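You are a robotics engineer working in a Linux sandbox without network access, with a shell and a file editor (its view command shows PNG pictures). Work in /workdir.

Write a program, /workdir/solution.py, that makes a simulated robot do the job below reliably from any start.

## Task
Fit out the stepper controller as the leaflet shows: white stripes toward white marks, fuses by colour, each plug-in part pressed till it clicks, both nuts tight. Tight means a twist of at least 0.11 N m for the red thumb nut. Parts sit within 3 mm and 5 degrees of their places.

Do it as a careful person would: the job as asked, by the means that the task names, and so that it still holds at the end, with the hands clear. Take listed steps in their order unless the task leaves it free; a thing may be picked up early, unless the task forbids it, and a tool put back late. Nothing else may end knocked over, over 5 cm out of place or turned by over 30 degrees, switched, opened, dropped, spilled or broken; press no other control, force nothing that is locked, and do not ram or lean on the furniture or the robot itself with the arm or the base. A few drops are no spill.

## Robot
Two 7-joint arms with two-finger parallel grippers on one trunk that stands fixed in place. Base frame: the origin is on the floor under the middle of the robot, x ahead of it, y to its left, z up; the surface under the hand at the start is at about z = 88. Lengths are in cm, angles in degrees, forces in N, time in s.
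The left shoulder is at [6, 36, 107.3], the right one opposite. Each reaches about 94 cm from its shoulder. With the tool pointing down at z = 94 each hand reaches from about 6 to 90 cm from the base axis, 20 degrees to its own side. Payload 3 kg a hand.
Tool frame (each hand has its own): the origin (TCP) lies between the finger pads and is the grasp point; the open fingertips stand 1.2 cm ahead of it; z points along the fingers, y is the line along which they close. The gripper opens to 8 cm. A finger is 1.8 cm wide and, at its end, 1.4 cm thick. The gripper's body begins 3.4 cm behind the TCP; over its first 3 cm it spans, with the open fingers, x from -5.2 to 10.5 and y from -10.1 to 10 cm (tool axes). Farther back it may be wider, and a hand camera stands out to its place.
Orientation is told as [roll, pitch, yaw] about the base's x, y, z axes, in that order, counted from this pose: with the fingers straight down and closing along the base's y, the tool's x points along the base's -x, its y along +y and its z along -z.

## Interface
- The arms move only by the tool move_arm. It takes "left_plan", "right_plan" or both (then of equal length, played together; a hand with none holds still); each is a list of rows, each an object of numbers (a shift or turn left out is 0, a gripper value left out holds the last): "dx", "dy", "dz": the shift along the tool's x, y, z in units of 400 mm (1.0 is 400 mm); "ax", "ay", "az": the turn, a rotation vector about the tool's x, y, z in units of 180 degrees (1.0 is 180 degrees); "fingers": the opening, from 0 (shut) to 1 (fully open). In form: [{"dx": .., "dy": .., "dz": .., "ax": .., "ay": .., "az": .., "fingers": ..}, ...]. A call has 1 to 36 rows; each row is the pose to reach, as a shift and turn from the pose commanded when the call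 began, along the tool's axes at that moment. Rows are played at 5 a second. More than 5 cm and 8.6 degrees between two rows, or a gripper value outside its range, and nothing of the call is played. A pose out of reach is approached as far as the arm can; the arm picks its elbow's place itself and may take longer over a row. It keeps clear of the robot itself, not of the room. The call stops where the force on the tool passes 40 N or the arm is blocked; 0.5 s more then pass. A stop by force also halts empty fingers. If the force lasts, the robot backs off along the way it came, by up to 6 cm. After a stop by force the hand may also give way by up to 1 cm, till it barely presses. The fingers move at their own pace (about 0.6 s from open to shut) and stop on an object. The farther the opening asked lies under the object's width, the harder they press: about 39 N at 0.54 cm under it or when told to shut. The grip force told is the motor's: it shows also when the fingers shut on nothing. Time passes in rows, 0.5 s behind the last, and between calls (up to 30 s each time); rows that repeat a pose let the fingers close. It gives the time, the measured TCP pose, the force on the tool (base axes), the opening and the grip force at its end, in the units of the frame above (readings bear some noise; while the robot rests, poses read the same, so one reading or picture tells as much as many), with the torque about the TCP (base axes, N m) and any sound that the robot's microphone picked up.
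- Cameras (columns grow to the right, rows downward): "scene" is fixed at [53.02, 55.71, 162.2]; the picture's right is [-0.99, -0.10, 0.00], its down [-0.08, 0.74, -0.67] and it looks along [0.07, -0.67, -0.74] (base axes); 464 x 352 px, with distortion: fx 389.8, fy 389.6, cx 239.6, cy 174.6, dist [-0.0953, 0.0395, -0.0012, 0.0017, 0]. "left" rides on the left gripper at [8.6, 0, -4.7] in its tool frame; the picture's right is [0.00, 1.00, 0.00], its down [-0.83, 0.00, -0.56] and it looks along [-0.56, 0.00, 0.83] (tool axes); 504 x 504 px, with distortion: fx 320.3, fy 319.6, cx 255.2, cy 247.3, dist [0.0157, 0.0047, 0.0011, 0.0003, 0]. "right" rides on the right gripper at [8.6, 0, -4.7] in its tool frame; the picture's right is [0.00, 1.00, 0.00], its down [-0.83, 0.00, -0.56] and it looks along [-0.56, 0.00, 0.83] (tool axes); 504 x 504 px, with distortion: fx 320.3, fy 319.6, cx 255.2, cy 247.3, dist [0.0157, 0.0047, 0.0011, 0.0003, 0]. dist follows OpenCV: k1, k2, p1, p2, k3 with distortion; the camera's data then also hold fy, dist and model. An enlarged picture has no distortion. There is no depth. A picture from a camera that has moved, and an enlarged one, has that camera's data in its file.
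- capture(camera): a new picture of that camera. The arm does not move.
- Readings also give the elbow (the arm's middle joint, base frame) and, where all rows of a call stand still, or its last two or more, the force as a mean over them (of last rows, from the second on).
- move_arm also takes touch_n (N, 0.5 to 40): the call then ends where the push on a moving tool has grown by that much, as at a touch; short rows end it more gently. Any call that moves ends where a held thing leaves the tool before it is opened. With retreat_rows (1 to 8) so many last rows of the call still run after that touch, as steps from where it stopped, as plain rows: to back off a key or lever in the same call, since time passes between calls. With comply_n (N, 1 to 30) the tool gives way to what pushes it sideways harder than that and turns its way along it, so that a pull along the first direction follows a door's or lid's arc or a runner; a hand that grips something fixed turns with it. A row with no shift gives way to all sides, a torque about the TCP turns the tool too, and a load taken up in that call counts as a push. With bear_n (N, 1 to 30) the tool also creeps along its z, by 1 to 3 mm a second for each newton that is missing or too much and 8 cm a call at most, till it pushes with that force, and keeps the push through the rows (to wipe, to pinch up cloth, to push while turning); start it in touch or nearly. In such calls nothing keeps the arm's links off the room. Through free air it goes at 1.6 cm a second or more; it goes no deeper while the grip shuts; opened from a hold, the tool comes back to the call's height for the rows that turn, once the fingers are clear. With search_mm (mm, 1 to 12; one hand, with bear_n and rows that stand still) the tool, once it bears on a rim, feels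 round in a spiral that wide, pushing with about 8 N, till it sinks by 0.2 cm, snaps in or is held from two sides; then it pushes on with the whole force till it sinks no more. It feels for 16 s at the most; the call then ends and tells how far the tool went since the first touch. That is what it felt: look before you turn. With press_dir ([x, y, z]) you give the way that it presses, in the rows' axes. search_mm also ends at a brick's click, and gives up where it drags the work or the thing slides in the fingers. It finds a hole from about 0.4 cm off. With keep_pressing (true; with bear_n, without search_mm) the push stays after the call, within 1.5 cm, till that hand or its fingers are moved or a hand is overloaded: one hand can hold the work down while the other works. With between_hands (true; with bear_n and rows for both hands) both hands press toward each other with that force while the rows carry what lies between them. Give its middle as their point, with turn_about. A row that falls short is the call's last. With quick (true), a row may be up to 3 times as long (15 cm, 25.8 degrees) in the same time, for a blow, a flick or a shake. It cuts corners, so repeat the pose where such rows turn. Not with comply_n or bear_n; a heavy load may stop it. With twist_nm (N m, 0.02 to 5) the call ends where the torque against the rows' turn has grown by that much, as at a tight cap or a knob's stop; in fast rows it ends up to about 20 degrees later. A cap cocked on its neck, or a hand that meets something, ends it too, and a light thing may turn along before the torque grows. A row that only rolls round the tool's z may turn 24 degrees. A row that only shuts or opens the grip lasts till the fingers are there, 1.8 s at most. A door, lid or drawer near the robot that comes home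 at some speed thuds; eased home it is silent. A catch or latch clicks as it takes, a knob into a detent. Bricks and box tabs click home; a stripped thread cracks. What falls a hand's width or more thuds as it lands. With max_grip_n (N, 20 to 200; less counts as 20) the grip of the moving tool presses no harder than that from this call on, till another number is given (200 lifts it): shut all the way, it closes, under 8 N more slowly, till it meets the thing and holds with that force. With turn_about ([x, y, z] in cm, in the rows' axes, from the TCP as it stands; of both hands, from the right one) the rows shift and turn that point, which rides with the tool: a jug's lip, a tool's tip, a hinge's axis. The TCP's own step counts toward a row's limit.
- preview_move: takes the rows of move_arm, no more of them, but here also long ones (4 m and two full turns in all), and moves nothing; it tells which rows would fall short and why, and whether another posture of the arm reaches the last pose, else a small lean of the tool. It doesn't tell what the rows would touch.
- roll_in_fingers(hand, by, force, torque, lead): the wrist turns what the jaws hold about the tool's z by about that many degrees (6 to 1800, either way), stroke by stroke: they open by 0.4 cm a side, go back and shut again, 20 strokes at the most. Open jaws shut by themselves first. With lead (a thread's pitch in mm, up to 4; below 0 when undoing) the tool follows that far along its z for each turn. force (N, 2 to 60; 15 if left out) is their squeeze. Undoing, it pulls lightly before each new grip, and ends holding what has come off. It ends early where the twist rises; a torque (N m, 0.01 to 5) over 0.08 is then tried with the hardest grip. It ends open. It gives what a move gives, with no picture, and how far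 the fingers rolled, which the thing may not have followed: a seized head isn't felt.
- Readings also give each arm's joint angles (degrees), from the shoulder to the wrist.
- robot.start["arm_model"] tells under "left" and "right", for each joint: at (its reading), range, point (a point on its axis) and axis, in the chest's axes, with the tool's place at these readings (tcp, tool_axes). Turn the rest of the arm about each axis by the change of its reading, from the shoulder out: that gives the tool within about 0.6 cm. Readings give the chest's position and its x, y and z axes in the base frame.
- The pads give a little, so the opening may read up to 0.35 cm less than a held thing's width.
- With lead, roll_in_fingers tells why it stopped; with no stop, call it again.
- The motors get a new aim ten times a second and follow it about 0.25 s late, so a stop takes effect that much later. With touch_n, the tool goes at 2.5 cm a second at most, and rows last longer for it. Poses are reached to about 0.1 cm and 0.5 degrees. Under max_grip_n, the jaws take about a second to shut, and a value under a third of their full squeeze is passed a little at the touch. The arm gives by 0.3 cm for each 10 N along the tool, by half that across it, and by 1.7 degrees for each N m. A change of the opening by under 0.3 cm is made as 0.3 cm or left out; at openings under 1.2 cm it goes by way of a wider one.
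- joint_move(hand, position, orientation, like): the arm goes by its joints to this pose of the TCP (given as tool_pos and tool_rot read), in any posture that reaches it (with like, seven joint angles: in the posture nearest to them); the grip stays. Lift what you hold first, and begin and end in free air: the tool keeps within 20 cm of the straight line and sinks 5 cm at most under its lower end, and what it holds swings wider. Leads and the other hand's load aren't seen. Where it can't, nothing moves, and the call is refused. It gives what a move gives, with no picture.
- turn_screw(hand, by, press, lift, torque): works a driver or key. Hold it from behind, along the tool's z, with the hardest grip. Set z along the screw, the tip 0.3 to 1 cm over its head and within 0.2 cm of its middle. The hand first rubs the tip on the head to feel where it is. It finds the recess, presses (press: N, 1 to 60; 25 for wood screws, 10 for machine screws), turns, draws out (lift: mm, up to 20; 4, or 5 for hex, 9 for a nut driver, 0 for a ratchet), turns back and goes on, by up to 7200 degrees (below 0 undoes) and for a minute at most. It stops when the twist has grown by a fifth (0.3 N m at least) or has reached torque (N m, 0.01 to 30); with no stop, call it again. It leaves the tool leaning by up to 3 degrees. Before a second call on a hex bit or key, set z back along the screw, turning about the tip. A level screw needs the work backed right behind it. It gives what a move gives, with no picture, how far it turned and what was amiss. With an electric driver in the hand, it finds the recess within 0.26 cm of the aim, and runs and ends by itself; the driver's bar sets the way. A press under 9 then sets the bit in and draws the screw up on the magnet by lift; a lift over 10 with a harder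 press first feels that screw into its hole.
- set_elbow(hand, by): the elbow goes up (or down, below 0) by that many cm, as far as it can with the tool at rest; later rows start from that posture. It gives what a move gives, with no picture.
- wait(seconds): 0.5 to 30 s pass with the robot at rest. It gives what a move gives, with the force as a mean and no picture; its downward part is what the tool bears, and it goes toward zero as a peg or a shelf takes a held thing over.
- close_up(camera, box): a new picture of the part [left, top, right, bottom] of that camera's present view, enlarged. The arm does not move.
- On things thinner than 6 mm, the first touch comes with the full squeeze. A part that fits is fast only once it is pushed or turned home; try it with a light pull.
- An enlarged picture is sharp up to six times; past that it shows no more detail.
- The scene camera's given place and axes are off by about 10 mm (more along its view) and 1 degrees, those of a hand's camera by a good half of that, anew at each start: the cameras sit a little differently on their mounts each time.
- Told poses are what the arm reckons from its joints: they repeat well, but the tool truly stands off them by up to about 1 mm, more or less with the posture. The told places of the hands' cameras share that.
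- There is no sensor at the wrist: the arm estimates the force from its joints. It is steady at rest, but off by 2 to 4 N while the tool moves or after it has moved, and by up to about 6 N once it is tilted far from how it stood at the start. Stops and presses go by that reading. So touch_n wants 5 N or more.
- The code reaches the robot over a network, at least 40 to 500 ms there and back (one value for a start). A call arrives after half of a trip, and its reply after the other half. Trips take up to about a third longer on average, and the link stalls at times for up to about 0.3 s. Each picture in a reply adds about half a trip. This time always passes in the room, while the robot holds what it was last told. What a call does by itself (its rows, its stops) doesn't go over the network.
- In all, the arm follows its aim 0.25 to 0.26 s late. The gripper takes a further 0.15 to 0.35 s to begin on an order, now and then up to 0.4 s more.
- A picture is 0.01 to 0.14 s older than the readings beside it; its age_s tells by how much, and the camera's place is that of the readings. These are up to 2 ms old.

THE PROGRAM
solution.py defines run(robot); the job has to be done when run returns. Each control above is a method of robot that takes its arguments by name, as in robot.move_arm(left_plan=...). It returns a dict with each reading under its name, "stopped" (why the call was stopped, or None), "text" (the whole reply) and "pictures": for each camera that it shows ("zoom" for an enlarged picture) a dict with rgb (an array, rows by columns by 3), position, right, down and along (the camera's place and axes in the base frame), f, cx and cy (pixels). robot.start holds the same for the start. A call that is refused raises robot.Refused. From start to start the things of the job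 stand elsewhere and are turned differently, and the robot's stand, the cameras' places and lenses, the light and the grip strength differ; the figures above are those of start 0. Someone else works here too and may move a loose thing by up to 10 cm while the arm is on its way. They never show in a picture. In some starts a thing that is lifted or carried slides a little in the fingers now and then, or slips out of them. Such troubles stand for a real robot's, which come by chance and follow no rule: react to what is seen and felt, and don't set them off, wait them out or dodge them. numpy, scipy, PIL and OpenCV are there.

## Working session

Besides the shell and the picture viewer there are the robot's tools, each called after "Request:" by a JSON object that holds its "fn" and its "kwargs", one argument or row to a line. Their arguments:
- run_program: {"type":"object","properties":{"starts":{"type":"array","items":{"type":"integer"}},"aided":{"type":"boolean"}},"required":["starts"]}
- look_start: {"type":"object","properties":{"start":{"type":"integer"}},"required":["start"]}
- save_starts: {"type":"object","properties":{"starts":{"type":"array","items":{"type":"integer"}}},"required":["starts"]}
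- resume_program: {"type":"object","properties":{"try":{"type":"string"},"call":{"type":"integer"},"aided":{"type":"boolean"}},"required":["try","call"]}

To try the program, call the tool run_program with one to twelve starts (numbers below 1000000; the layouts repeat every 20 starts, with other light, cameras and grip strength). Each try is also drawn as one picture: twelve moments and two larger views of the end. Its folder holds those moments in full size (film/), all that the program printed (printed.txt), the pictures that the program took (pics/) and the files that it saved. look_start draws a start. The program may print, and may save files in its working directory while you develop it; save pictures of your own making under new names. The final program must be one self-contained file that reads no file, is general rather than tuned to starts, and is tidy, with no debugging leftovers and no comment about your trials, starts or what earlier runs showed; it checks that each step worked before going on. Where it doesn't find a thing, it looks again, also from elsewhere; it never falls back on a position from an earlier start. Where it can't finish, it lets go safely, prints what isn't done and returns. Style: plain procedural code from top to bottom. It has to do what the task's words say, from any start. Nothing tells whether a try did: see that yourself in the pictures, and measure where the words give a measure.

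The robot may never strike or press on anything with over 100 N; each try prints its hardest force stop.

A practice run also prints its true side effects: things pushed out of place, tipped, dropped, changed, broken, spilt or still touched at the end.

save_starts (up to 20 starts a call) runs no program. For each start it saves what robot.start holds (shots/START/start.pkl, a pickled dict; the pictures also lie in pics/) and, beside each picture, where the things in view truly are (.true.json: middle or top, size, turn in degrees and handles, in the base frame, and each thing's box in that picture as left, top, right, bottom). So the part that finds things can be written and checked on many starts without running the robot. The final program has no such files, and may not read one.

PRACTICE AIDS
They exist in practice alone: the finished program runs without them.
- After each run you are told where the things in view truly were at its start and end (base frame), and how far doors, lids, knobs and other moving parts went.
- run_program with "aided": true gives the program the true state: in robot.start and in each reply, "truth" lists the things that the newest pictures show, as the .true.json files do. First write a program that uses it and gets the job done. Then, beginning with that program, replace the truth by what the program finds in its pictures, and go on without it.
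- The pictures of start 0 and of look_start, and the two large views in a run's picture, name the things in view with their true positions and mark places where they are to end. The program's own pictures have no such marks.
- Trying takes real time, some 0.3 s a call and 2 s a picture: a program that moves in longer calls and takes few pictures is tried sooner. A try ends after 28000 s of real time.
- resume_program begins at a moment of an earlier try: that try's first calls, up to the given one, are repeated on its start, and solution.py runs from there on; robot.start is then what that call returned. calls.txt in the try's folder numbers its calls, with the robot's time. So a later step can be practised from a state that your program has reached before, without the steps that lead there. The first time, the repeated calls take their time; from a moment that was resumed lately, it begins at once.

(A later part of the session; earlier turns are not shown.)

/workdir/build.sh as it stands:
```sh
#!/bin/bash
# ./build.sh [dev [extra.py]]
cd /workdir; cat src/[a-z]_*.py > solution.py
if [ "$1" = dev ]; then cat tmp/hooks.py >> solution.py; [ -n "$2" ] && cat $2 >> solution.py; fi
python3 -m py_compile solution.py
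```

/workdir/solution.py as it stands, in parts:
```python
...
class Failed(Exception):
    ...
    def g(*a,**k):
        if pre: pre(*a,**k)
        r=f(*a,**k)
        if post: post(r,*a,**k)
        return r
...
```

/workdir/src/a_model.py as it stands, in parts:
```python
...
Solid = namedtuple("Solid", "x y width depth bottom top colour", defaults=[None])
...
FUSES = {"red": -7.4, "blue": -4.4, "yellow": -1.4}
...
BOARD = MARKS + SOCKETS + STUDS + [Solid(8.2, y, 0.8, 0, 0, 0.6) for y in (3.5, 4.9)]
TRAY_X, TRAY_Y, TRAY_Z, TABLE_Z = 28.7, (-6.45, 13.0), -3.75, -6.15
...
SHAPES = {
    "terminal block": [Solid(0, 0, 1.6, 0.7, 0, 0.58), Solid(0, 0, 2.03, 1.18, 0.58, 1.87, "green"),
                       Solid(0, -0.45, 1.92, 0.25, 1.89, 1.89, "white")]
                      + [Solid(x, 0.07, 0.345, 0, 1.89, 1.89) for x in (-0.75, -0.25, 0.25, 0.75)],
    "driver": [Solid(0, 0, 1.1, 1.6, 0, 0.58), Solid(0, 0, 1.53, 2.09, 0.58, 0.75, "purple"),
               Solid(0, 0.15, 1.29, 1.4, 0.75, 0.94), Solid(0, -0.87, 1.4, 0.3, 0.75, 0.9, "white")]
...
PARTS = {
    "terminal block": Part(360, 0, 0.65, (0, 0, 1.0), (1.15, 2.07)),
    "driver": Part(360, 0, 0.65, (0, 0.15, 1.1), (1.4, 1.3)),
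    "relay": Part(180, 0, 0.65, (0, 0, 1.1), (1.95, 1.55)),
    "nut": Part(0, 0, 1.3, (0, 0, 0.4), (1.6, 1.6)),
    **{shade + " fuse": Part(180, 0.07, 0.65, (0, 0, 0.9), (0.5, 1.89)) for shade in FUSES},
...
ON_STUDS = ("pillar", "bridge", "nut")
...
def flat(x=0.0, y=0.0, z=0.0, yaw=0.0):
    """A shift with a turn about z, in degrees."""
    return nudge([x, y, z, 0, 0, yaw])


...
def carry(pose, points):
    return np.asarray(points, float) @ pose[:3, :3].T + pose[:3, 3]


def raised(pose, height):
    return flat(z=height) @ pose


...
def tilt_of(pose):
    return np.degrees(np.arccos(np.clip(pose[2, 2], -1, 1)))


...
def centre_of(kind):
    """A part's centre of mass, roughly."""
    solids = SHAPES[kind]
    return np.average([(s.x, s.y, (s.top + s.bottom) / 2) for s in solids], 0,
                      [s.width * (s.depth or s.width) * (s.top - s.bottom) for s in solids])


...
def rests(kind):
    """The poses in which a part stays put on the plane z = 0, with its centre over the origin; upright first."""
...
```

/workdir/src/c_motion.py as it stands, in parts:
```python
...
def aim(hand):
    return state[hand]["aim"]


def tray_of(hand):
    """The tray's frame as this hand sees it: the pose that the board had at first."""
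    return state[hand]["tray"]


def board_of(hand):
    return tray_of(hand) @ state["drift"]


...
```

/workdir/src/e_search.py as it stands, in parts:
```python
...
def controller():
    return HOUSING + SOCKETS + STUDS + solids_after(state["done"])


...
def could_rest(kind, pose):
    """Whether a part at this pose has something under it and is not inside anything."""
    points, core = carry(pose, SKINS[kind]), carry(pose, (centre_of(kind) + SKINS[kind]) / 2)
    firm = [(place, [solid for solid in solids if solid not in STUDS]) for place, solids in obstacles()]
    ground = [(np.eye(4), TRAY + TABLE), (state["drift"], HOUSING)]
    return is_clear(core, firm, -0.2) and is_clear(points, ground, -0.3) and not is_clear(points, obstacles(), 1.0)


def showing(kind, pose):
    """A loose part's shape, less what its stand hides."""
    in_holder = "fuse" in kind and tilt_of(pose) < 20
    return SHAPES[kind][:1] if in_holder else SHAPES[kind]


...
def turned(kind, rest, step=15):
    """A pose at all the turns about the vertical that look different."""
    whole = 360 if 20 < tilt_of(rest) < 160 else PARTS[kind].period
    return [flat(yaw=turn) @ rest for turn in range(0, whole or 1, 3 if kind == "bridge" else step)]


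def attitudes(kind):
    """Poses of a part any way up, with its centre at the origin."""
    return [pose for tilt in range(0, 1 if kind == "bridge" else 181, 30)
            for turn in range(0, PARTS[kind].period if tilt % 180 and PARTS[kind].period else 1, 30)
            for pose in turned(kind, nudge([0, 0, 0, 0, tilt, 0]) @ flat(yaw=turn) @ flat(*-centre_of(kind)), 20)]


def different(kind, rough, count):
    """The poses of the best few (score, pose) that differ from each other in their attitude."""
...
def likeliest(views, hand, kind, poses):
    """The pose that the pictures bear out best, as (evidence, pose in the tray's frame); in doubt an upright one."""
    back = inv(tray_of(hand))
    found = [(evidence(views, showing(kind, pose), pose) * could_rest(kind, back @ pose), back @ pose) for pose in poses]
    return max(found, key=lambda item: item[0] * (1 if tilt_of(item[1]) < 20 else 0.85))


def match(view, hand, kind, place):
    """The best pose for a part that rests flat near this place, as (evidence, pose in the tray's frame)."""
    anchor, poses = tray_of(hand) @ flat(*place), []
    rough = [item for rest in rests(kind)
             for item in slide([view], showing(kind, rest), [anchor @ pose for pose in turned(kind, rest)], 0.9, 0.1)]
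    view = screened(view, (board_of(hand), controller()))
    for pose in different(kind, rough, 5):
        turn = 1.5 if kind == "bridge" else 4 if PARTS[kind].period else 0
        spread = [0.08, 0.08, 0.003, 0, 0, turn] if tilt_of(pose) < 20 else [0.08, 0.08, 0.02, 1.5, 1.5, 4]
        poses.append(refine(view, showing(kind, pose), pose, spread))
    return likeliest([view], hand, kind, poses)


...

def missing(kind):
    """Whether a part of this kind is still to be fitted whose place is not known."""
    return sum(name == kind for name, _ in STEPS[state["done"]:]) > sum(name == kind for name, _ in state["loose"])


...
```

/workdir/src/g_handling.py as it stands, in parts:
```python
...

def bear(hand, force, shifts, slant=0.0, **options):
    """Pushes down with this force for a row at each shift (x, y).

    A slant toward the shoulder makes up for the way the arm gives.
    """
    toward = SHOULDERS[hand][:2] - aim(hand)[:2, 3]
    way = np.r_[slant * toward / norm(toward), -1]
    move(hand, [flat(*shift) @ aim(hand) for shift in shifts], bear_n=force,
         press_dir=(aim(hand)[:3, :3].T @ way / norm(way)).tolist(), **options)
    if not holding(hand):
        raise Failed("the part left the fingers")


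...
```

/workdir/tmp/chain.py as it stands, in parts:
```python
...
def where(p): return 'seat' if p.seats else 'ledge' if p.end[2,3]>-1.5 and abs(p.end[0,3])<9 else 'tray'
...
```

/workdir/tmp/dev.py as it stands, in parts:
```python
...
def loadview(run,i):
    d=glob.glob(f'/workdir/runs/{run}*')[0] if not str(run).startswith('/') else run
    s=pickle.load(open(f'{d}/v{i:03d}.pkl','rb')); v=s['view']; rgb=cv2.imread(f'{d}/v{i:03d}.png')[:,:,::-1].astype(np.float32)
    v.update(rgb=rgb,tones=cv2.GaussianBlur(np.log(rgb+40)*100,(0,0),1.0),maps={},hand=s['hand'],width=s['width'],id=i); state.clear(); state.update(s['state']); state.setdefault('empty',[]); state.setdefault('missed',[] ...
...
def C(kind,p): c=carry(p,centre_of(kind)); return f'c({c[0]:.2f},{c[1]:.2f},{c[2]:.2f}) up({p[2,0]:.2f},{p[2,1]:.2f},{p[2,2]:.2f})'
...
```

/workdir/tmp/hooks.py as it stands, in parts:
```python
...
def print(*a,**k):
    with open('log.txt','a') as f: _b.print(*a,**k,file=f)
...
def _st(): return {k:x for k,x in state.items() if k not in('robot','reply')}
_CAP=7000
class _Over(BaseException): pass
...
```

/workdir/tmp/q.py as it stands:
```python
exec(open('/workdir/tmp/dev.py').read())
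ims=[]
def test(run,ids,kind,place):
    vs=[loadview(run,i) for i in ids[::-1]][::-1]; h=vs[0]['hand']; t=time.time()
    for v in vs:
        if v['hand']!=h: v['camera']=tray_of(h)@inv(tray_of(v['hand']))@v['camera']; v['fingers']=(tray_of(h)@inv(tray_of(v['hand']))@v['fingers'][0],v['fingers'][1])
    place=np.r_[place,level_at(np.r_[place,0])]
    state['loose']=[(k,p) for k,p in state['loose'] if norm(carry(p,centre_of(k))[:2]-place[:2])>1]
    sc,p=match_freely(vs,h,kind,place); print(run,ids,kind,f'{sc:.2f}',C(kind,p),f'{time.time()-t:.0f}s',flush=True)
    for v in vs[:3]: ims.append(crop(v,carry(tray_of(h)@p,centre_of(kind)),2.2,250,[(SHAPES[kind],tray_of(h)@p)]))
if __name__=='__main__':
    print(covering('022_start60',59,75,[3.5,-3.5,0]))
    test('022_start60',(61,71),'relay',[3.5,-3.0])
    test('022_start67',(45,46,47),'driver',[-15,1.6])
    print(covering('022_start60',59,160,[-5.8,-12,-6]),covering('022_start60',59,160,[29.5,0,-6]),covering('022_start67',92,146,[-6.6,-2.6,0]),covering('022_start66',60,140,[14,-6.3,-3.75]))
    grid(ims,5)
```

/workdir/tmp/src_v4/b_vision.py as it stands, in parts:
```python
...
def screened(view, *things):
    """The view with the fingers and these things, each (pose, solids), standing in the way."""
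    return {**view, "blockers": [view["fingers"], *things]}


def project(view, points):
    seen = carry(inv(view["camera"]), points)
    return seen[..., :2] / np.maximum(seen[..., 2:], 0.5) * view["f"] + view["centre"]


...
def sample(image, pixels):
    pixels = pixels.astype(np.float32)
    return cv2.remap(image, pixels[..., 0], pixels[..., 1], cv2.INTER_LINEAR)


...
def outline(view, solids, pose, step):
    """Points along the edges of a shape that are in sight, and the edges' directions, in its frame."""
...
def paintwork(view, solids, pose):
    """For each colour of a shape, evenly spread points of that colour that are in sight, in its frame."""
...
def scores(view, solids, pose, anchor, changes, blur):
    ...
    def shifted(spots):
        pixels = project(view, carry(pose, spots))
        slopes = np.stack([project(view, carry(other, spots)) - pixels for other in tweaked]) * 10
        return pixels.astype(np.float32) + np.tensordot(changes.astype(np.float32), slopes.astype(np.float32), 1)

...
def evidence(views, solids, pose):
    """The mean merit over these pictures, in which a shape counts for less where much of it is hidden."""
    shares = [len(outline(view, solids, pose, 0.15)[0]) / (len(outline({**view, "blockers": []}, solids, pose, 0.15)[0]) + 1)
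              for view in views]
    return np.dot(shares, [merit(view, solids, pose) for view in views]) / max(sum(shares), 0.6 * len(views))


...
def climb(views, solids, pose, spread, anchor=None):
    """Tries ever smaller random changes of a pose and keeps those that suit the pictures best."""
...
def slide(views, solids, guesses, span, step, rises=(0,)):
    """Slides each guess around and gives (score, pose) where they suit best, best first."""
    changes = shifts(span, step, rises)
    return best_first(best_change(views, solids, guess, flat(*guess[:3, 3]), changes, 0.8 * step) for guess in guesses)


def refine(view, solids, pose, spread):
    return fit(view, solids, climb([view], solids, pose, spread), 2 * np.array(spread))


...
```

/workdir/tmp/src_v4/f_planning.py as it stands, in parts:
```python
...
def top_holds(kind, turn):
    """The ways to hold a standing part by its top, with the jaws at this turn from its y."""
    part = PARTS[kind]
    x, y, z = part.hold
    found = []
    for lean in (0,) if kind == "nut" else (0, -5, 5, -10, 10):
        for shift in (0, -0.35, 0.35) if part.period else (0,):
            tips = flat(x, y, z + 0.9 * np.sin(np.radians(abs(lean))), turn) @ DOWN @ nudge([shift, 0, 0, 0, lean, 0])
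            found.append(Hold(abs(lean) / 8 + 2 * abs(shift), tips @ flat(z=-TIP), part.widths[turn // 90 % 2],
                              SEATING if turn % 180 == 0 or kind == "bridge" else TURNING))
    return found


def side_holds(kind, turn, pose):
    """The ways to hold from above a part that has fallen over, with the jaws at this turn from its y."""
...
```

```bash
cd /workdir; python3 - <<'E'
p='src/e_search.py'; s=open(p).read()
old=s[s.index('def match(view'):s.index('def missing(')]
new='''def rough_rests(views, hand, kind, place, span):
    """Rough poses for a part that rests flat within this span of a place, as (score, pose)."""
    anchor = tray_of(hand) @ flat(*place)
    return [item for rest in rests(kind)
            for item in slide(views, showing(kind, rest), [anchor @ pose for pose in turned(kind, rest)], span, 0.1)]


def match(view, hand, kind, place):
    """The best pose for a part that rests flat near this place, as (evidence, pose in the tray's frame)."""
    starts, poses = different(kind, rough_rests([view], hand, kind, place, 0.9), 5), []
    view = screened(view, (board_of(hand), controller()))
    for pose in starts:
        turn = 1.5 if kind == "bridge" else 4 if PARTS[kind].period else 0
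        spread = [0.08, 0.08, 0.003, 0, 0, turn] if tilt_of(pose) < 20 else [0.08, 0.08, 0.02, 1.5, 1.5, 4]
        poses.append(refine(view, showing(kind, pose), pose, spread))
    return likeliest([view], hand, kind, poses)


def match_freely(views, hand, kind, place):
    """As match, from several pictures, for a part that may also lean or lie on something."""
    heights, poses = (1.5, 4.8) if kind in ON_STUDS and place[2] == 0 else (1.5,), []
    guesses = [tray_of(hand) @ flat(*place) @ raised(pose, height) for pose in attitudes(kind) for height in heights]
    starts = different(kind, slide(views, SHAPES[kind], guesses, 1.25, 0.25, np.arange(-1.2, 1.6, 0.3)), 10)
    starts += different(kind, rough_rests(views, hand, kind, place, 1.2), 4)
    views = [screened(view, (board_of(hand), controller())) for view in views]
    for pose in starts:
        for share in (1, 0.6, 0.3):
            spread = share * np.repeat([0.15, 3 if kind == "bridge" else 9], 3)
            pose = climb(views, showing(kind, pose), pose, spread, flat(*carry(pose, centre_of(kind))))
        poses.append(pose)
    return likeliest(views, hand, kind, poses)


'''
open(p,'w').write(s.replace(old,new))
E
cat > tmp/reinsp.py <<'E'
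import re
exec(open('/workdir/tmp/q.py').read().split("if __name__")[0])
jobs=[]
for d in sorted(glob.glob('/workdir/runs/02[3-9]_*')):
    if not os.path.exists(d+'/log.txt'): continue
    for m in re.finditer(r'\[v(\d+)\] INSPECT ([a-z ]+) ([\d.]+) at \[(.*?)\] c \[(.*?)\]',open(d+'/log.txt').read()):
        if float(sys.argv[1])<=float(m[3])<float(sys.argv[2]): jobs.append((d,int(m[1]),m[2],float(m[3]),np.array(m[4].split(),float),m[5]))
for d,i,kind,sc,place,c in jobs[int(sys.argv[3])::2]:
    vs=[loadview(d,k) for k in (i-2,i-1,i)]
    s,p=match_freely(vs,vs[-1]['hand'],kind,place)
    print(d[-12:],i,kind,f'{sc:.2f} -> {s:.2f}','c',c,C(kind,p),flush=True)
E
(python3 tmp/reinsp.py 0.0 0.63 0 > tmp/o1.txt 2>&1 & python3 tmp/reinsp.py 0.0 0.63 1 > tmp/o2.txt 2>&1; wait); cat tmp/o1.txt tmp/o2.txt | sort
```

```text
/025_start68 101 knob 0.09 -> 0.08 c 29.73  8.62 -3.26 c(29.77,9.42,-3.26) up(-0.94,-0.24,-0.24)
/025_start68 104 knob 0.08 -> 0.08 c 29.69  2.64 -4.29 c(29.69,2.65,-4.32) up(-0.98,-0.00,-0.20)
/025_start68 116 knob 0.00 -> 0.00 c -3.21 12.45 -3.15 c(-3.21,12.41,-3.08) up(-0.50,0.24,0.83)
/025_start68 51 knob 0.00 -> 0.00 c -2.99 12.17 -2.9  c(-3.04,12.80,-3.73) up(-0.54,0.30,0.79)
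/025_start68 54 knob 0.00 -> 0.12 c  3.3  12.64 -3.17 c(4.36,13.84,-5.26) up(-0.87,-0.48,0.09)
/025_start68 57 knob 0.00 -> 0.12 c  3.79 12.8  -3.87 c(4.12,13.77,-5.22) up(-0.08,0.14,-0.99)
/025_start68 73 knob 0.32 -> 0.29 c 19.19 17.68 -4.19 c(19.03,17.73,-4.18) up(-0.57,-0.44,-0.69)
/025_start68 98 knob 0.04 -> 0.07 c 29.8   8.67 -3.39 c(29.79,6.69,-4.57) up(-0.88,-0.39,-0.26)
/025_start69 102 pillar 0.17 -> 0.13 c 17.95 -4.35 -2.53 c(18.77,-5.87,-2.33) up(0.08,0.09,0.99)
/025_start69 105 pillar 0.00 -> 0.13 c 27.22 -5.61 -3.83 c(26.84,-5.75,-2.42) up(0.20,0.13,0.97)
/025_start69 108 pillar 0.16 -> 0.13 c 13.84 -5.92 -1.82 c(13.17,-4.65,-2.11) up(-0.49,-0.03,0.87)
/025_start69 120 pillar 0.28 -> 0.29 c 10.44 -3.16 -0.31 c(10.43,-3.00,-0.32) up(-0.98,0.15,-0.10)
/025_start69 123 pillar 0.00 -> 0.27 c -7.44 12.54 -5.02 c(-7.02,12.40,-3.20) up(-0.97,-0.25,0.01)
/025_start69 135 pillar 0.14 -> 0.00 c -27.51  10.94  -2.87 c(-28.13,11.29,-3.97) up(-0.99,-0.15,0.00)
/025_start69 138 pillar 0.00 -> 0.00 c -27.25  12.66  -4.28 c(-27.25,12.68,-4.31) up(-0.99,-0.10,-0.12)
/025_start69 141 pillar 0.00 -> 0.00 c -29.32  -4.23  -6.12 c(-28.67,-4.65,-4.88) up(-0.84,-0.06,0.54)
/025_start69 153 pillar 0.00 -> 0.00 c 27.2  12.72 -4.31 c(27.13,12.50,-3.99) up(-0.89,0.32,-0.32)
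/025_start69 156 pillar 0.00 -> 0.00 c  5.54 12.2  -4.55 c(5.55,12.11,-4.37) up(-0.77,0.39,-0.50)
/025_start69 159 pillar 0.00 -> 0.00 c 28.1  -2.24 -4.04 c(28.13,-2.17,-4.11) up(-0.93,-0.36,0.08)
/025_start69 76 pillar 0.13 -> 0.29 c  0.48  9.6  -0.84 c(0.22,9.64,-1.77) up(-0.70,0.62,0.34)
/025_start69 79 pillar 0.26 -> 0.22 c 10.3  -4.66 -0.68 c(10.30,-3.84,-0.66) up(-0.72,0.68,-0.14)
/025_start69 82 pillar 0.00 -> 0.22 c -1.9   8.87 -3.86 c(-1.57,8.50,-3.24) up(-0.90,-0.44,-0.00)
/025_start69 89 pillar 0.00 -> 0.12 c -27.31  -5.69  -3.74 c(-26.26,-6.02,-2.29) up(0.24,0.21,0.95)
/025_start69 92 pillar 0.29 -> 0.29 c -10.71  -4.72  -0.4  c(-10.63,-4.61,-0.58) up(-0.99,-0.11,0.03)
/025_start69 95 pillar 0.00 -> 0.00 c -19.06  -5.68  -3.69 c(-19.30,-5.68,-3.80) up(-0.95,0.20,-0.24)
/025_start70 38 knob 0.41 -> 0.41 c 11.54 -0.07 -2.9  c(11.54,-0.07,-2.90) up(-0.98,0.22,-0.00)
/025_start70 53 red fuse 0.61 -> 0.62 c 15.08 -4.32 -2.71 c(15.08,-4.32,-2.73) up(1.00,-0.00,0.00)
/025_start70 60 yellow fuse 0.00 -> 0.64 c -1.41 -3.71  0.13 c(0.48,-3.95,1.05) up(0.60,0.02,0.80)
/025_start70 95 yellow fuse 0.61 -> 0.65 c -15.    -2.48  -3.14 c(-15.00,-2.46,-3.15) up(0.01,0.02,-1.00)
/025_start71 116 red fuse 0.00 -> 0.00 c 13.89 -0.14 -2.38 c(13.90,-0.13,-2.38) up(-0.01,-0.02,1.00)
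/025_start71 42 knob 0.52 -> 0.53 c -4.57 -5.11  0.89 c(-4.57,-5.11,0.90) up(-1.00,0.04,0.04)
/025_start71 92 red fuse 0.00 -> 0.00 c -7.42 -3.91  0.03 c(-7.35,-3.84,0.39) up(0.74,0.49,0.46)
/025_start75 101 pillar 0.17 -> 0.17 c 9.02 2.57 2.31 c(8.79,1.99,3.30) up(-0.93,0.10,0.35)
/025_start75 108 pillar 0.16 -> 0.08 c -1.58  7.71 -2.01 c(-1.69,9.35,-0.61) up(-0.53,-0.07,0.85)
/025_start75 111 pillar 0.09 -> 0.19 c  1.16  9.46 -0.87 c(3.04,9.26,-0.54) up(-0.51,0.01,-0.86)
/025_start75 114 pillar 0.30 -> 0.29 c 10.38  3.03 -0.46 c(10.39,2.81,-0.43) up(-0.91,0.40,0.13)
/025_start75 121 pillar 0.00 -> 0.00 c 17.89 -5.67 -3.82 c(17.95,-5.64,-3.91) up(-0.95,0.08,-0.31)
/025_start75 124 pillar 0.21 -> 0.18 c 13.41 -4.59 -2.88 c(14.20,-5.92,-2.24) up(0.21,-0.02,0.98)
/025_start75 131 pillar 0.23 -> 0.10 c -27.44  -5.9   -2.86 c(-26.54,-5.91,-2.45) up(-0.01,0.04,1.00)
/025_start75 134 pillar 0.27 -> 0.28 c -10.67  -4.54  -0.52 c(-10.90,-4.55,-0.27) up(-1.00,0.05,0.01)
/025_start75 137 pillar 0.13 -> 0.00 c -27.51  10.12  -2.87 c(-27.23,12.38,-4.23) up(-0.99,0.09,0.13)
/025_start76 65 knob 0.56 -> 0.55 c -4.27 -5.4   0.89 c(-4.27,-5.40,0.89) up(-0.80,-0.60,0.04)
/026_start86 38 terminal block 0.54 -> 0.53 c -21.3   -1.13  -3.15 c(-21.30,-1.13,-3.15) up(0.00,1.00,0.02)
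/026_start86 46 terminal block 0.61 -> 0.61 c -18.48   1.78  -3.17 c(-18.48,1.78,-3.16) up(0.03,1.00,0.04)
/026_start86 74 terminal block 0.59 -> 0.60 c -27.94   0.25  -2.51 c(-27.96,0.26,-2.52) up(-0.03,0.00,1.00)
/029_start89 150 bridge 0.13 -> 0.16 c  9.75 23.58 -4.27 c(12.98,24.38,-4.77) up(-0.03,0.15,0.99)
/029_start90 137 nut 0.06 -> 0.06 c  7.39 -0.97  4.62 c(7.37,-0.97,4.64) up(-0.70,0.44,-0.56)
/029_start91 127 bridge 0.18 -> 0.20 c 11.97 19.92 -4.66 c(11.85,20.13,-4.73) up(-0.02,0.19,0.98)
029_start106 189 driver 0.60 -> 0.62 c -15.     1.32  -3.03 c(-15.00,1.32,-3.02) up(0.99,0.01,-0.10)
029_start106 35 terminal block 0.40 -> 0.53 c -20.5   10.41  -3.17 c(-20.49,10.78,-3.20) up(0.01,1.00,0.01)
029_start106 39 terminal block 0.41 -> 0.54 c -21.91   9.74  -3.23 c(-21.90,10.08,-3.23) up(-0.00,1.00,0.00)
029_start106 88 terminal block 0.03 -> 0.04 c -11.58   3.48  -1.62 c(-11.72,3.21,-1.66) up(-0.32,0.22,-0.92)
```

```bash
cd /workdir; ls tmp/NOROLL; grep -n "rough_rests\|on_sockets\|firm, -0.2" src/*.py; python3 tmp/blk.py 2600 029_start88 029_start90 | cut -c1-200 | grep -v "join\|^$" | head -130
```

```text
tmp/NOROLL
src/e_search.py:56:    return is_clear(core, firm, -0.2) and is_clear(points, ground, -0.3) and not is_clear(points, obstacles(), 1.0)
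src/e_search.py:100:def rough_rests(views, hand, kind, place, span):
src/e_search.py:109:    starts, poses = different(kind, rough_rests([view], hand, kind, place, 0.9), 5), []
src/e_search.py:123:    starts += different(kind, rough_rests(views, hand, kind, place, 1.2), 4)
src/e_search.py:162:    on_sockets = [place + [0, 0, 0.7] for place in new[:4] if place[2] == 0]
src/e_search.py:163:    return best_first(match(view, hand, kind, place) for place in new[:4] + on_sockets)
#### 029_start88
== term [1.7 4.4] call 63 t=238
  plan left g 2 w1.15 from (-18.0,-0.1,-3.7|0,0,0) L0 to (1.6,4.4,0.1|0,0,0) L0
  [v028] T: term is not where it was seen
  [v029] m term 0.60 (-14.6,5.4,-3.7|0,0,1)
  ..[v032] INSPECT term 0.80 (-14.6,5.4,-3.7|-0,-0,1) t=283
  plan left g 2 w1.15 from (-14.6,5.4,-3.7|0,0,1) L0 to (1.6,4.4,0.1|0,0,0) L0
  [v033] m term 0.81 (-14.6,5.4,-3.7|0,0,2)
  [v034] held 0.54 (-0.0,0.0,-0.0|-0,0,0)  b0.66..!
  SHORT left [ 0.14 -0.2   1.64  1.    0.3   0.  ] [0.8, 39.1, 39.8, 84.1, -25.9, 66.5, -41.7]
== term [-1.7  4.4] call 87 t=347
  plan left g 2 w1.15 from (-22.6,-0.1,-3.7|0,0,90) L0 to (-1.7,4.4,0.1|0,0,-0) L0
  [v035] m term 0.85 (-22.6,-0.1,-3.7|-0,-0,90) <c93  [-18.93 1.56 1.92] stopped in row 7 (left hand): the held thing left the tool>
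  SLIP
  [v036] DROP term 0.74 [-7.88  4.4   3.8 ] []
  ..[v043] m term 0.65 (-20.4,0.7,-3.7|0,0,69)
  ..[v046] INSPECT term 0.81 (-20.4,0.7,-3.7|-0,-0,69) t=494
  plan left g 2 w1.15 from (-20.4,0.7,-3.7|0,0,69) L0 to (-1.7,4.4,0.1|0,0,-0) L0
  [v047] m term 0.82 (-20.5,0.7,-3.7|-0,-0,69)
  [v048] held 0.53 (-0.0,0.0,-0.0|-0,0,0)  b0.61..!
  SHORT left [ 0.11 -0.15  1.64  0.5   0.1   0.  ] [-0.4, 33.9, 35.9, 90.3, -21.5, 63.0, -45.5]
== term [-5.1  4.4] call 127 t=559
  plan left g 2 w1.15 from (-27.2,-0.1,-3.7|0,0,-0) L0 to (-5.1,4.4,0.1|0,0,-0) L0
  [v049] m term 0.81 (-27.2,-0.1,-3.7|-0,-0,0)
  DROP term 0.31 [-21.87   1.5    1.85] []
  [v050] m term 0.65 (-21.7,1.5,-3.7|-0,-0,-0)
  ..[v053] INSPECT term 0.80 (-21.7,1.5,-3.7|-1,-0,-0) t=611
  plan left g 0 w2.03 from (-21.7,1.5,-3.7|0,0,-0) L0 to (-22.0,1.5,-3.7|0,0,90) L0
  [v054] m term 0.77 (-21.7,1.5,-3.7|-0,0,-0)
  [v055] held 0.09 (-0.0,0.3,-0.2|0,-0,-0) SLID     c153 move l bear_n=5 [-21.69   1.39  -2.37] h=-4.72 F [-0.1, 0.1, 4.2] Tz -0.2 w 1.14 |
  ..[v058] INSPECT term 0.76 (-21.7,1.2,-3.7|-0,-0,60) t=688
  plan left g 2 w1.15 from (-21.7,1.2,-3.7|0,0,60) L0 to (-5.1,4.4,0.1|0,0,-0) L0
  [v059] m term 0.82 (-21.7,1.3,-3.7|-0,0,60)
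  [v060] held 0.52 (0.0,0.0,0.0|-0,0,0)  b0.56..!
  SHORT left [ 0.14 -0.27  1.67  0.7   0.3   0.1 ] [-2.1, 29.4, 33.2, 96.1, -18.1, 59.8, -50.0]
== driver [5.1 0.3] call 204 t=849
  plan left g 2 w1.40 from (-13.4,-4.7,-3.7|0,-0,0) L0 to (5.1,0.3,0.1|0,0,0) L0
  [v065] m driver 0.78 (-13.4,-4.7,-3.7|0,-0,0)
  DROP driver 0.76 [ 3.65 -3.9   3.7 ] []
  [v066] m driver 0.42 (2.6,-4.2,0.5|1,62,4)t63
  ..[v069] INSPECT driver 0.76 (2.8,-4.2,0.4|-0,48,0)t49 t=946
  plan right g 1 w2.09 from (2.8,-4.2,0.4|-0,48,0)t49 L0 to (14.4,5.4,-3.3|-0,48,0)t49 L0
  [v070] held 0.24 (-0.0,0.0,-0.0|-0,0,0) SLID     c230 move r bear_n=5 [15.76  5.44 -2.51] h=-5.00 F [-1.6, -1.6, 4.0] Tz 0.03 w 2.0 |
  ..[v073] INSPECT driver 0.70 (15.1,5.5,-2.9|-3,96,2)t96 t=1069
  plan right g 1 w2.09 from (15.0,5.5,-2.9|-3,95,2)t95 L0 to (-1.3,-5.4,0.0|0,0,90) L95
  [v074] held 0.32 (-0.0,0.1,-0.0|0,0,-0)      c247 move r bear_n=5 [-1.49 -5.98  1.85] h=-0.63 F [1.1, -3.1, 5.5] Tz 0.26 w 1.33 |.
  ..[v077] INSPECT driver 0.80 (-1.3,-5.3,0.0|0,-1,90) t=1166
  plan right g 2 w1.40 from (-1.3,-5.3,0.0|0,0,90) L0 to (5.1,0.3,0.1|0,0,0) L0
  [v078] m driver 0.48 (-1.3,-5.4,0.0|0,0,90)
  [v079] held 0.67 (0.0,0.0,-0.0|0,-0,-0)  b0.51..!
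  SHORT right [ 0.17  0.12  1.79 -0.7   0.4   0.1 ] [26.6, 22.3, 3.3, 101.4, -1.9, 56.5, -61.9]
== pillar [-8.   0.3] call 399 t=1666
  plan left g 2 w1.40 from (-22.6,4.9,-3.7|0,0,-0) L0 to (-7.9,0.2,0.0|0,0,-1) L0
  [v098] m pillar 0.86 (-22.6,4.9,-3.7|0,0,-0)
  DROP pillar 0.69 [-12.81   1.82   4.6 ] []
  [v099] m pillar 0.63 (-12.4,1.7,-3.7|0,0,-0)
  ..[v102] INSPECT pillar 0.64 (-12.4,1.8,-3.7|0,-0,-154) t=1713
  plan left g 2 w1.40 from (-12.4,1.8,-3.7|-0,-0,-154) L0 to (-7.9,0.2,0.0|0,0,178) L0
  [v103] m pillar 0.89 (-12.5,1.8,-3.7|0,0,-0) <c422  [-12.55 2.26 2.68] stopped in row 4 (left hand): the held thing left the tool>
  SLIP
  [v105] m pillar 0.60 (-12.6,1.7,-3.7|0,0,-0)
  ..[v108] INSPECT pillar 0.67 (-12.5,1.7,-3.7|0,-0,-154) t=1756
  plan left g 2 w1.40 from (-12.5,1.7,-3.7|0,0,25) L0 to (-7.9,0.2,0.0|0,0,-1) L0
  [v109] m pillar 0.91 (-12.6,1.7,-3.7|0,0,-0)
  [v110] held 0.73 (-0.0,0.0,-0.0|-0,-0,0)  b0.36.
#### 029_start90
== driver [-5.1  0.3] call 169 t=617
  plan left g 2 w1.40 from (-27.2,-4.7,-3.7|0,-0,-90) L0 to (-5.1,0.2,0.1|0,0,0) L0
  [v044] m driver 0.49 (-27.1,-4.7,-3.7|0,0,-89) <c177  [-23.35 -4.47 1.9] heard: thud, thud>
  DROP driver 0.24 [-23.38  -4.53   1.95] ['heard: thud, thud']
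  ..[v111] Not done: no driver was found
== relay [ 5.  -3.9] call 316 t=2014
  plan right g 2 w1.95 from (18.0,0.0,-3.7|-0,0,0) L0 to (5.1,-3.9,0.1|0,0,0) L0
  [v120] m relay 0.84 (17.9,-0.0,-3.7|0,-0,-0)
  DROP relay 0.33 [15.24 -1.95  1.95] []
  [v121] m relay 0.69 (15.0,-2.0,-3.7|0,-0,0)
  ..[v124] INSPECT relay 0.88 (15.0,-2.0,-3.7|0,0,-179) t=2059
  plan right g 2 w1.95 from (15.0,-2.0,-3.7|-0,-0,-179) L0 to (5.1,-3.9,0.1|-0,-0,-179) L0
  [v125] m relay 0.82 (15.1,-2.0,-3.7|-0,-0,0)
  [v126] held 0.62 (0.0,0.0,-0.0|0,0,-0)  b0.48..!
  SHORT right [ 0.09  0.19  1.57 -0.6  -0.   -0.  ] [-7.6, 32.4, 43.5, 95.8, -24.7, 61.4, -50.5]
== nut [-8.   0.3] call 388 t=2272
  plan right g 2 w1.60 from (22.6,0.0,-3.7|0,0,0) L0 to (-7.8,0.1,3.3|0,0,1) L0
  [v133] m nut 0.94 (22.6,0.0,-3.7|0,0,0) <c395  [18.29 0.07 1.33] stopped in row 5 (right hand): the held thing left the tool>
  SLIP
  [v134] DROP nut 0.58 [5.85 0.11 6.8 ] []
  ..[v137] INSPECT nut 0.06 (7.9,-0.9,5.0|142,-42,-74)t125 t=2301
  ..[v145] m nut 0.72 (20.8,-0.0,-3.7|0,0,0)
  ..[v148] INSPECT nut 0.84 (20.8,-0.0,-3.7|-0,0,33) t=2362
  plan right g 2 w1.60 from (20.8,-0.0,-3.7|-0,-0,-176) L0 to (-7.8,0.1,3.3|-0,-0,-179) L0
  [v149] m nut 0.92 (20.8,-0.0,-3.7|0,0,0)
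  [v150] held 0.67 (0.0,0.0,-0.0|0,0,-0)  b0.49.
== nut [8.  0.3] call 437 t=2408
  plan right g 2 w1.60 from (27.2,0.0,-3.7|0,0,0) L0 to (7.6,0.3,3.3|0,0,1) L0
  [v151] m nut 0.92 (27.2,0.0,-3.7|0,0,0)
  DROP nut 0.55 [17.43  0.21  1.25] []
  [v152] m nut 0.73 (17.4,0.2,-3.7|0,0,0)
  ..[v155] INSPECT nut 0.80 (17.4,0.3,-3.7|0,-0,-102) t=2438
  plan right g 2 w1.60 from (17.4,0.3,-3.7|0,0,-12) L0 to (7.6,0.3,3.3|0,0,1) L0
  [v156] m nut 0.95 (17.4,0.2,-3.7|0,0,0)
  [v157] held 0.65 (0.0,0.0,0.0|-0,-0,0)  b0.44.
```

```bash
cd /workdir; grep -h -o "the [a-z ]* is not where it was seen" runs/0[12][0-9]_*/log.txt | sort | uniq -c; for d in runs/02[0-9]_*; do [ -f $d/log.txt ] && awk -v d=$d '/^==/{k=$2" "$3} /left the tool/{match($0,/stopped in row [0-9]+/); print d,k,substr($0,RSTART,RLENGTH)}' $d/log.txt; done; awk 'length>125{print FILENAME": "FNR": "length}' src/*.py
```

```text
      1 the bridge is not where it was seen
      7 the driver is not where it was seen
      1 the knob is not where it was seen
      1 the module is not where it was seen
      2 the nut is not where it was seen
      1 the red fuse is not where it was seen
      4 the relay is not where it was seen
      9 the terminal block is not where it was seen
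runs/022_start64 driver [5.1 stopped in row 16
runs/022_start64 red fuse stopped in row 24
runs/022_start66 pillar [8. stopped in row 3
runs/022_start67 nut [-8. stopped in row 10
runs/022_start67 nut [8. stopped in row 8
runs/025_start73 yellow fuse stopped in row 2
runs/025_start74 driver [1.7 stopped in row 5
runs/026_start86 terminal block stopped in row 4
runs/026_start87 pillar [8. stopped in row 5
runs/029_start88 terminal block stopped in row 7
runs/029_start88 pillar [-8. stopped in row 4
runs/029_start90 nut [-8. stopped in row 5
src/a_model.py: 30: 127
src/a_model.py: 196: 127
src/f_planning.py: 60: 128
src/f_planning.py: 100: 129
```

```bash
cd /workdir; grep -l "the bridge is not where" runs/*/log.txt; for f in $(grep -l "the bridge is not where" runs/*/log.txt); do grep -A14 "^== bridge" $f | cut -c1-220; done; for k in knob module nut "red fuse"; do grep -l "the $k is not where" runs/*/log.txt; done
```

```text
runs/022_start66/log.txt
== bridge [0.  0.3] call 424 t=3098
  plan right hold (3.40,0.00,1.75|0.0,0.0,90.0) g 2 w3.00 from (0.01,11.06,-2.96|-0.0,-0.0,-0.1) L0 to (0.18,-1.18,3.00|0.0,0.0,-1.4) L0
[v093] m bridge 0.30 (0.31,9.93,-3.75|0.0,0.0,176.8)
Trying again: the bridge is not where it was seen
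[v094] m bridge 0.52 (0.58,9.49,-2.94|0.0,0.0,176.8)
  plan right hold (3.40,0.00,1.75|0.0,0.0,180.0) g 2 w3.00 from (0.58,9.49,-2.94|0.0,0.0,-3.2) L0 to (0.18,-1.18,3.00|0.0,0.0,-1.4) L0
[v095] m bridge 0.56 (0.64,9.56,-2.95|0.0,0.0,176.7)
[v096] held 0.48 (0.02,-0.01,-0.04|-0.0,0.3,-0.2) 0.49 (0.02,-0.01,-0.04|-0.1,0.4,-0.2)  board 0.45 (0.16,-1.46,0.05|0.1,-0.0,-1.4)
    c440 move r bear_n=5 [ 3.59 -1.28  4.8 ] h=-0.04 F [-0.7, -1.4, 3.6] Tz 0.01 w 2.93 | 
    c441 move r bear_n=6 [ 3.57 -1.23  4.8 ] h=-0.04 F [-1.6, -1.3, 4.7] Tz 0.0 w 2.93 | 
== nut [-8.   0.3] call 443 t=3508
  plan right hold (0.00,0.00,1.60|0.0,0.0,180.0) g 2 w1.60 from (22.60,-0.21,-3.76|-0.0,0.0,-0.0) L0 to (-7.83,-0.97,3.30|0.0,0.0,-1.4) L0
[v097] Trying again: the nut is not where it was seen
[v098] [v099] [v100] m nut 0.63 (22.38,-3.15,-2.96|74.1,65.6,-68.7)t91
m nut 0.63 (27.52,-3.54,-2.91|71.3,69.1,-69.9)t91
runs/022_start65/log.txt
runs/022_start62/log.txt
runs/022_start66/log.txt
runs/022_start67/log.txt
```

```bash
cd /workdir; rm -f tmp/NOROLL; ./build.sh; awk 'length>120{print FILENAME":"FNR": "$0}' src/*.py; cat > tmp/unused.py <<'E'
import ast,re
s=open('/workdir/solution.py').read(); t=ast.parse(s)
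names=[]
for n in t.body:
    if isinstance(n,ast.FunctionDef): names.append(n.name)
    elif isinstance(n,ast.Assign): names+=[x.id for tg in n.targets for x in ast.walk(tg) if isinstance(x,ast.Name)]
    elif isinstance(n,(ast.Import,ast.ImportFrom)): names+=[(a.asname or a.name) for a in n.names]
used={x.id for x in ast.walk(t) if isinstance(x,ast.Name) and isinstance(x.ctx,ast.Load)}
print('unused',[n for n in names if n not in used])
import builtins
for f in ast.walk(t):
    if isinstance(f,ast.FunctionDef):
        ld={x.id for x in ast.walk(f) if isinstance(x,ast.Name) and isinstance(x.ctx,ast.Load)}
        st={x.id for x in ast.walk(f) if isinstance(x,ast.Name) and isinstance(x.ctx,ast.Store)}|{a.arg for g in ast.walk(f) if isinstance(g,(ast.FunctionDef,ast.Lambda)) for a in g.args.args+([g.args.vararg] if g.args.vararg else [])+([g.args.kwarg] if g.args.kwarg else [])}
        if st-ld-{'_'}: print(f.name,'unused locals',st-ld-{'_'})
        if st&set(names): print(f.name,'shadows',st&set(names))
        und=ld-st-set(names)-set(dir(builtins))-{g.name for g in ast.walk(t) if isinstance(g,(ast.FunctionDef,ast.ClassDef))}-{h.name for h in ast.walk(f) if isinstance(h,ast.ExceptHandler)}
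        if und and f in t.body: print(f.name,'undefined',und)
E
python3 tmp/unused.py
```

```text
src/a_model.py:30:            + [Solid(-8, 3.9, 1.68, 3.08, 0, 0.7), Solid(8.1, -3.9, 1.29, 1.29, 0, 0.68), Solid(8.1, -3.9, 0.6, 0, 0.68, 1.75)])
src/a_model.py:62:     **{shade + " fuse": [Solid(0, 0, 1.81, 0.5, 0.56, 1.8, shade)] + [Solid(x, 0, 0.5, 0.07, 0, 0.56) for x in (-0.46, 0.46)]
src/a_model.py:66: # period: the turn after which a part looks the same, 0 if it is round. stand: its foot's height in its stand on the tray.
src/a_model.py:196:     return np.array([x, y, (top + bottom) / 2]), np.array([width, np.where(depth, depth, width), top - bottom]) / 2, depth == 0
src/a_model.py:204:     return np.where(is_round[:, None], np.hypot(local[0], local[1]) - halves[0, :, None], np.maximum(*over[:2])), over[2]
src/b_vision.py:203:     shares = [len(outline(view, solids, pose, 0.15)[0]) / (len(outline({**view, "blockers": []}, solids, pose, 0.15)[0]) + 1)
src/d_board.py:55:         guesses = [raised(board, rise) @ flat(yaw=turn) for rise in (-1.5, -0.75, 0, 0.75, 1.5) for turn in (-1.5, 0, 1.5)]
src/d_board.py:60:             whites.append(sample(view["rgb"], project(view, carry(pose, paintwork(view, BOARD, pose)["white"]))[None])[0])
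src/e_search.py:96:     found = [(evidence(views, showing(kind, pose), pose) * could_rest(kind, back @ pose), back @ pose) for pose in poses]
src/f_planning.py:60:     for tips, heading, shift, lean in product(heights, range(0, 360, 15), (0, -0.5, 0.5, -0.9, 0.9), (0, -12, 12, -24, 24, 31)):
src/f_planning.py:84:     tool, width, room = pose @ hold.tool, round(hold.width + (0 if seats else hold.spare + 0.15), 1), -0.05 if seats else 0.1
src/f_planning.py:100:             options += [(hold, pose) for hold in (top_holds(kind, turn) if tilt_of(pose) < 20 else side_holds(kind, turn, pose))]
src/f_planning.py:135:     places = [flat(side * x, y, TRAY_Z) for side in (-1, 1) for x in (15, 18.5, 22, 25.5) for y in (-2.5, 1.5, 5.5, 9.5)]
src/f_planning.py:142:     """Poses on the bare strips at the board's front, where a level hand can put a part down and a hand take it again."""
unused ['run']
scores shadows {'other'}
bear shadows {'shifts'}
shifted shadows {'other'}
```

```bash
cd /workdir; python3 - <<'E'
def sub(p,old,new):
    s=open(p).read(); assert s.count(old)==1,(p,old); open(p,'w').write(s.replace(old,new))
A,B,D,E,F,G='src/a_model.py','src/b_vision.py','src/d_board.py','src/e_search.py','src/f_planning.py','src/g_handling.py'
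sub(A,'''           + [Solid(-8, 3.9, 1.68, 3.08, 0, 0.7), Solid(8.1, -3.9, 1.29, 1.29, 0, 0.68), Solid(8.1, -3.9, 0.6, 0, 0.68, 1.75)])''',
'''           + [Solid(-8, 3.9, 1.68, 3.08, 0, 0.7)]
           + [Solid(8.1, -3.9, 1.29, 1.29, 0, 0.68), Solid(8.1, -3.9, 0.6, 0, 0.68, 1.75)])''')
sub(A,'''    **{shade + " fuse": [Solid(0, 0, 1.81, 0.5, 0.56, 1.8, shade)] + [Solid(x, 0, 0.5, 0.07, 0, 0.56) for x in (-0.46, 0.46)]
       for shade in FUSES},''','''    **{shade + " fuse": [Solid(0, 0, 1.81, 0.5, 0.56, 1.8, shade)]
                        + [Solid(x, 0, 0.5, 0.07, 0, 0.56) for x in (-0.46, 0.46)] for shade in FUSES},''')
sub(A,'''# period: the turn after which a part looks the same, 0 if it is round. stand: its foot's height in its stand on the tray.
# entry: how far above its seat it first meets the board's counterpart. hold: where the fingertips go (x, y, z).
# widths: what the jaws span along its y and its x.''','''# period: the turn after which a part looks the same, 0 if it is round.
# stand: its foot's height in its stand on the tray.
# entry: how far above its seat it first meets the board's counterpart.
# hold: where the fingertips go (x, y, z).
# widths: what the jaws span along its y and its x.''')
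sub(A,'''    return np.array([x, y, (top + bottom) / 2]), np.array([width, np.where(depth, depth, width), top - bottom]) / 2, depth == 0''',
'''    sizes = np.array([width, np.where(depth, depth, width), top - bottom])
    return np.array([x, y, (top + bottom) / 2]), sizes / 2, depth == 0''')
sub(A,'''    return np.where(is_round[:, None], np.hypot(local[0], local[1]) - halves[0, :, None], np.maximum(*over[:2])), over[2]''',
'''    radial = np.hypot(local[0], local[1]) - halves[0, :, None]
    return np.where(is_round[:, None], radial, np.maximum(over[0], over[1])), over[2]''')
sub(B,'''    shares = [len(outline(view, solids, pose, 0.15)[0]) / (len(outline({**view, "blockers": []}, solids, pose, 0.15)[0]) + 1)
              for view in views]''','''    shares = [len(outline(view, solids, pose, 0.15)[0])
              / (len(outline({**view, "blockers": []}, solids, pose, 0.15)[0]) + 1) for view in views]''')
sub(B,'''project(view, carry(other, spots)) - pixels for other in tweaked]''','''project(view, carry(tweak, spots)) - pixels for tweak in tweaked]''')
sub(D,'''        guesses = [raised(board, rise) @ flat(yaw=turn) for rise in (-1.5, -0.75, 0, 0.75, 1.5) for turn in (-1.5, 0, 1.5)]''',
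'''        guesses = [board @ flat(z=rise, yaw=turn) for rise in (-1.5, -0.75, 0, 0.75, 1.5) for turn in (-1.5, 0, 1.5)]''')
sub(D,'''            whites.append(sample(view["rgb"], project(view, carry(pose, paintwork(view, BOARD, pose)["white"]))[None])[0])''',
'''            marks = project(view, carry(pose, paintwork(view, BOARD, pose)["white"]))
            whites.append(sample(view["rgb"], marks[None])[0])''')
sub(E,'''    found = [(evidence(views, showing(kind, pose), pose) * could_rest(kind, back @ pose), back @ pose) for pose in poses]''',
'''    found = [(evidence(views, showing(kind, pose), pose) * could_rest(kind, back @ pose), back @ pose)
             for pose in poses]''')
sub(F,'''    found = []
    for tips, heading, shift, lean in product(heights, range(0, 360, 15), (0, -0.5, 0.5, -0.9, 0.9), (0, -12, 12, -24, 24, 31)):''',
'''    offsets, leans, found = (0, -0.5, 0.5, -0.9, 0.9), (0, -12, 12, -24, 24, 31), []
    for tips, heading, shift, lean in product(heights, range(0, 360, 15), offsets, leans):''')
sub(F,'''    tool, width, room = pose @ hold.tool, round(hold.width + (0 if seats else hold.spare + 0.15), 1), -0.05 if seats else 0.1''',
'''    tool, room = pose @ hold.tool, -0.05 if seats else 0.1
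    width = round(hold.width + (0 if seats else hold.spare + 0.15), 1)''')
sub(F,'''            options += [(hold, pose) for hold in (top_holds(kind, turn) if tilt_of(pose) < 20 else side_holds(kind, turn, pose))]''',
'''            holds = top_holds(kind, turn) if tilt_of(pose) < 20 else side_holds(kind, turn, pose)
            options += [(hold, pose) for hold in holds]''')
sub(F,'''    places = [flat(side * x, y, TRAY_Z) for side in (-1, 1) for x in (15, 18.5, 22, 25.5) for y in (-2.5, 1.5, 5.5, 9.5)]''',
'''    places = [flat(side * x, y, TRAY_Z) for side, x, y in product((-1, 1), (15, 18.5, 22, 25.5), (-2.5, 1.5, 5.5, 9.5))]''')
sub(F,'''    """Poses on the bare strips at the board's front, where a level hand can put a part down and a hand take it again."""''',
'''    """Poses on the bare strips at the board's front, where a level hand can put a part down to be taken again."""''')
sub(G,'''def bear(hand, force, shifts, slant=0.0, **options):''','''def bear(hand, force, path, slant=0.0, **options):''')
sub(G,'''for a row at each shift (x, y).''','''for a row at each shift (x, y) of the path.''')
sub(G,'''aim(hand) for shift in shifts], bear_n''','''aim(hand) for shift in path], bear_n''')
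E
./build.sh; awk 'length>120{print FILENAME":"FNR": "$0}' src/*.py; python3 tmp/unused.py; python3 tmp/normal.py 026_start85 2>&1 | tail -22 | cut -c1-160; ./build.sh dev
```

```text
unused ['run']
start85 [66.  2.] ls l l l r l l l l l r r r rs r r l l r r 1s
```

```bash
cd /workdir; sed -i 's/^_CAP=7000/_CAP=13000/' tmp/hooks.py; ./build.sh dev; tail -5 solution.py
```

```text
        print('SLIP'); look(hand,carry(aim(hand)@MOUNT,[0,0,20]),30); robot_=state['robot']; robot_.capture(camera='scene'); _C[0]+=1
    return r

if _os.path.exists('/workdir/tmp/NOROLL'):
    def tighten(hand,goal): return True
```

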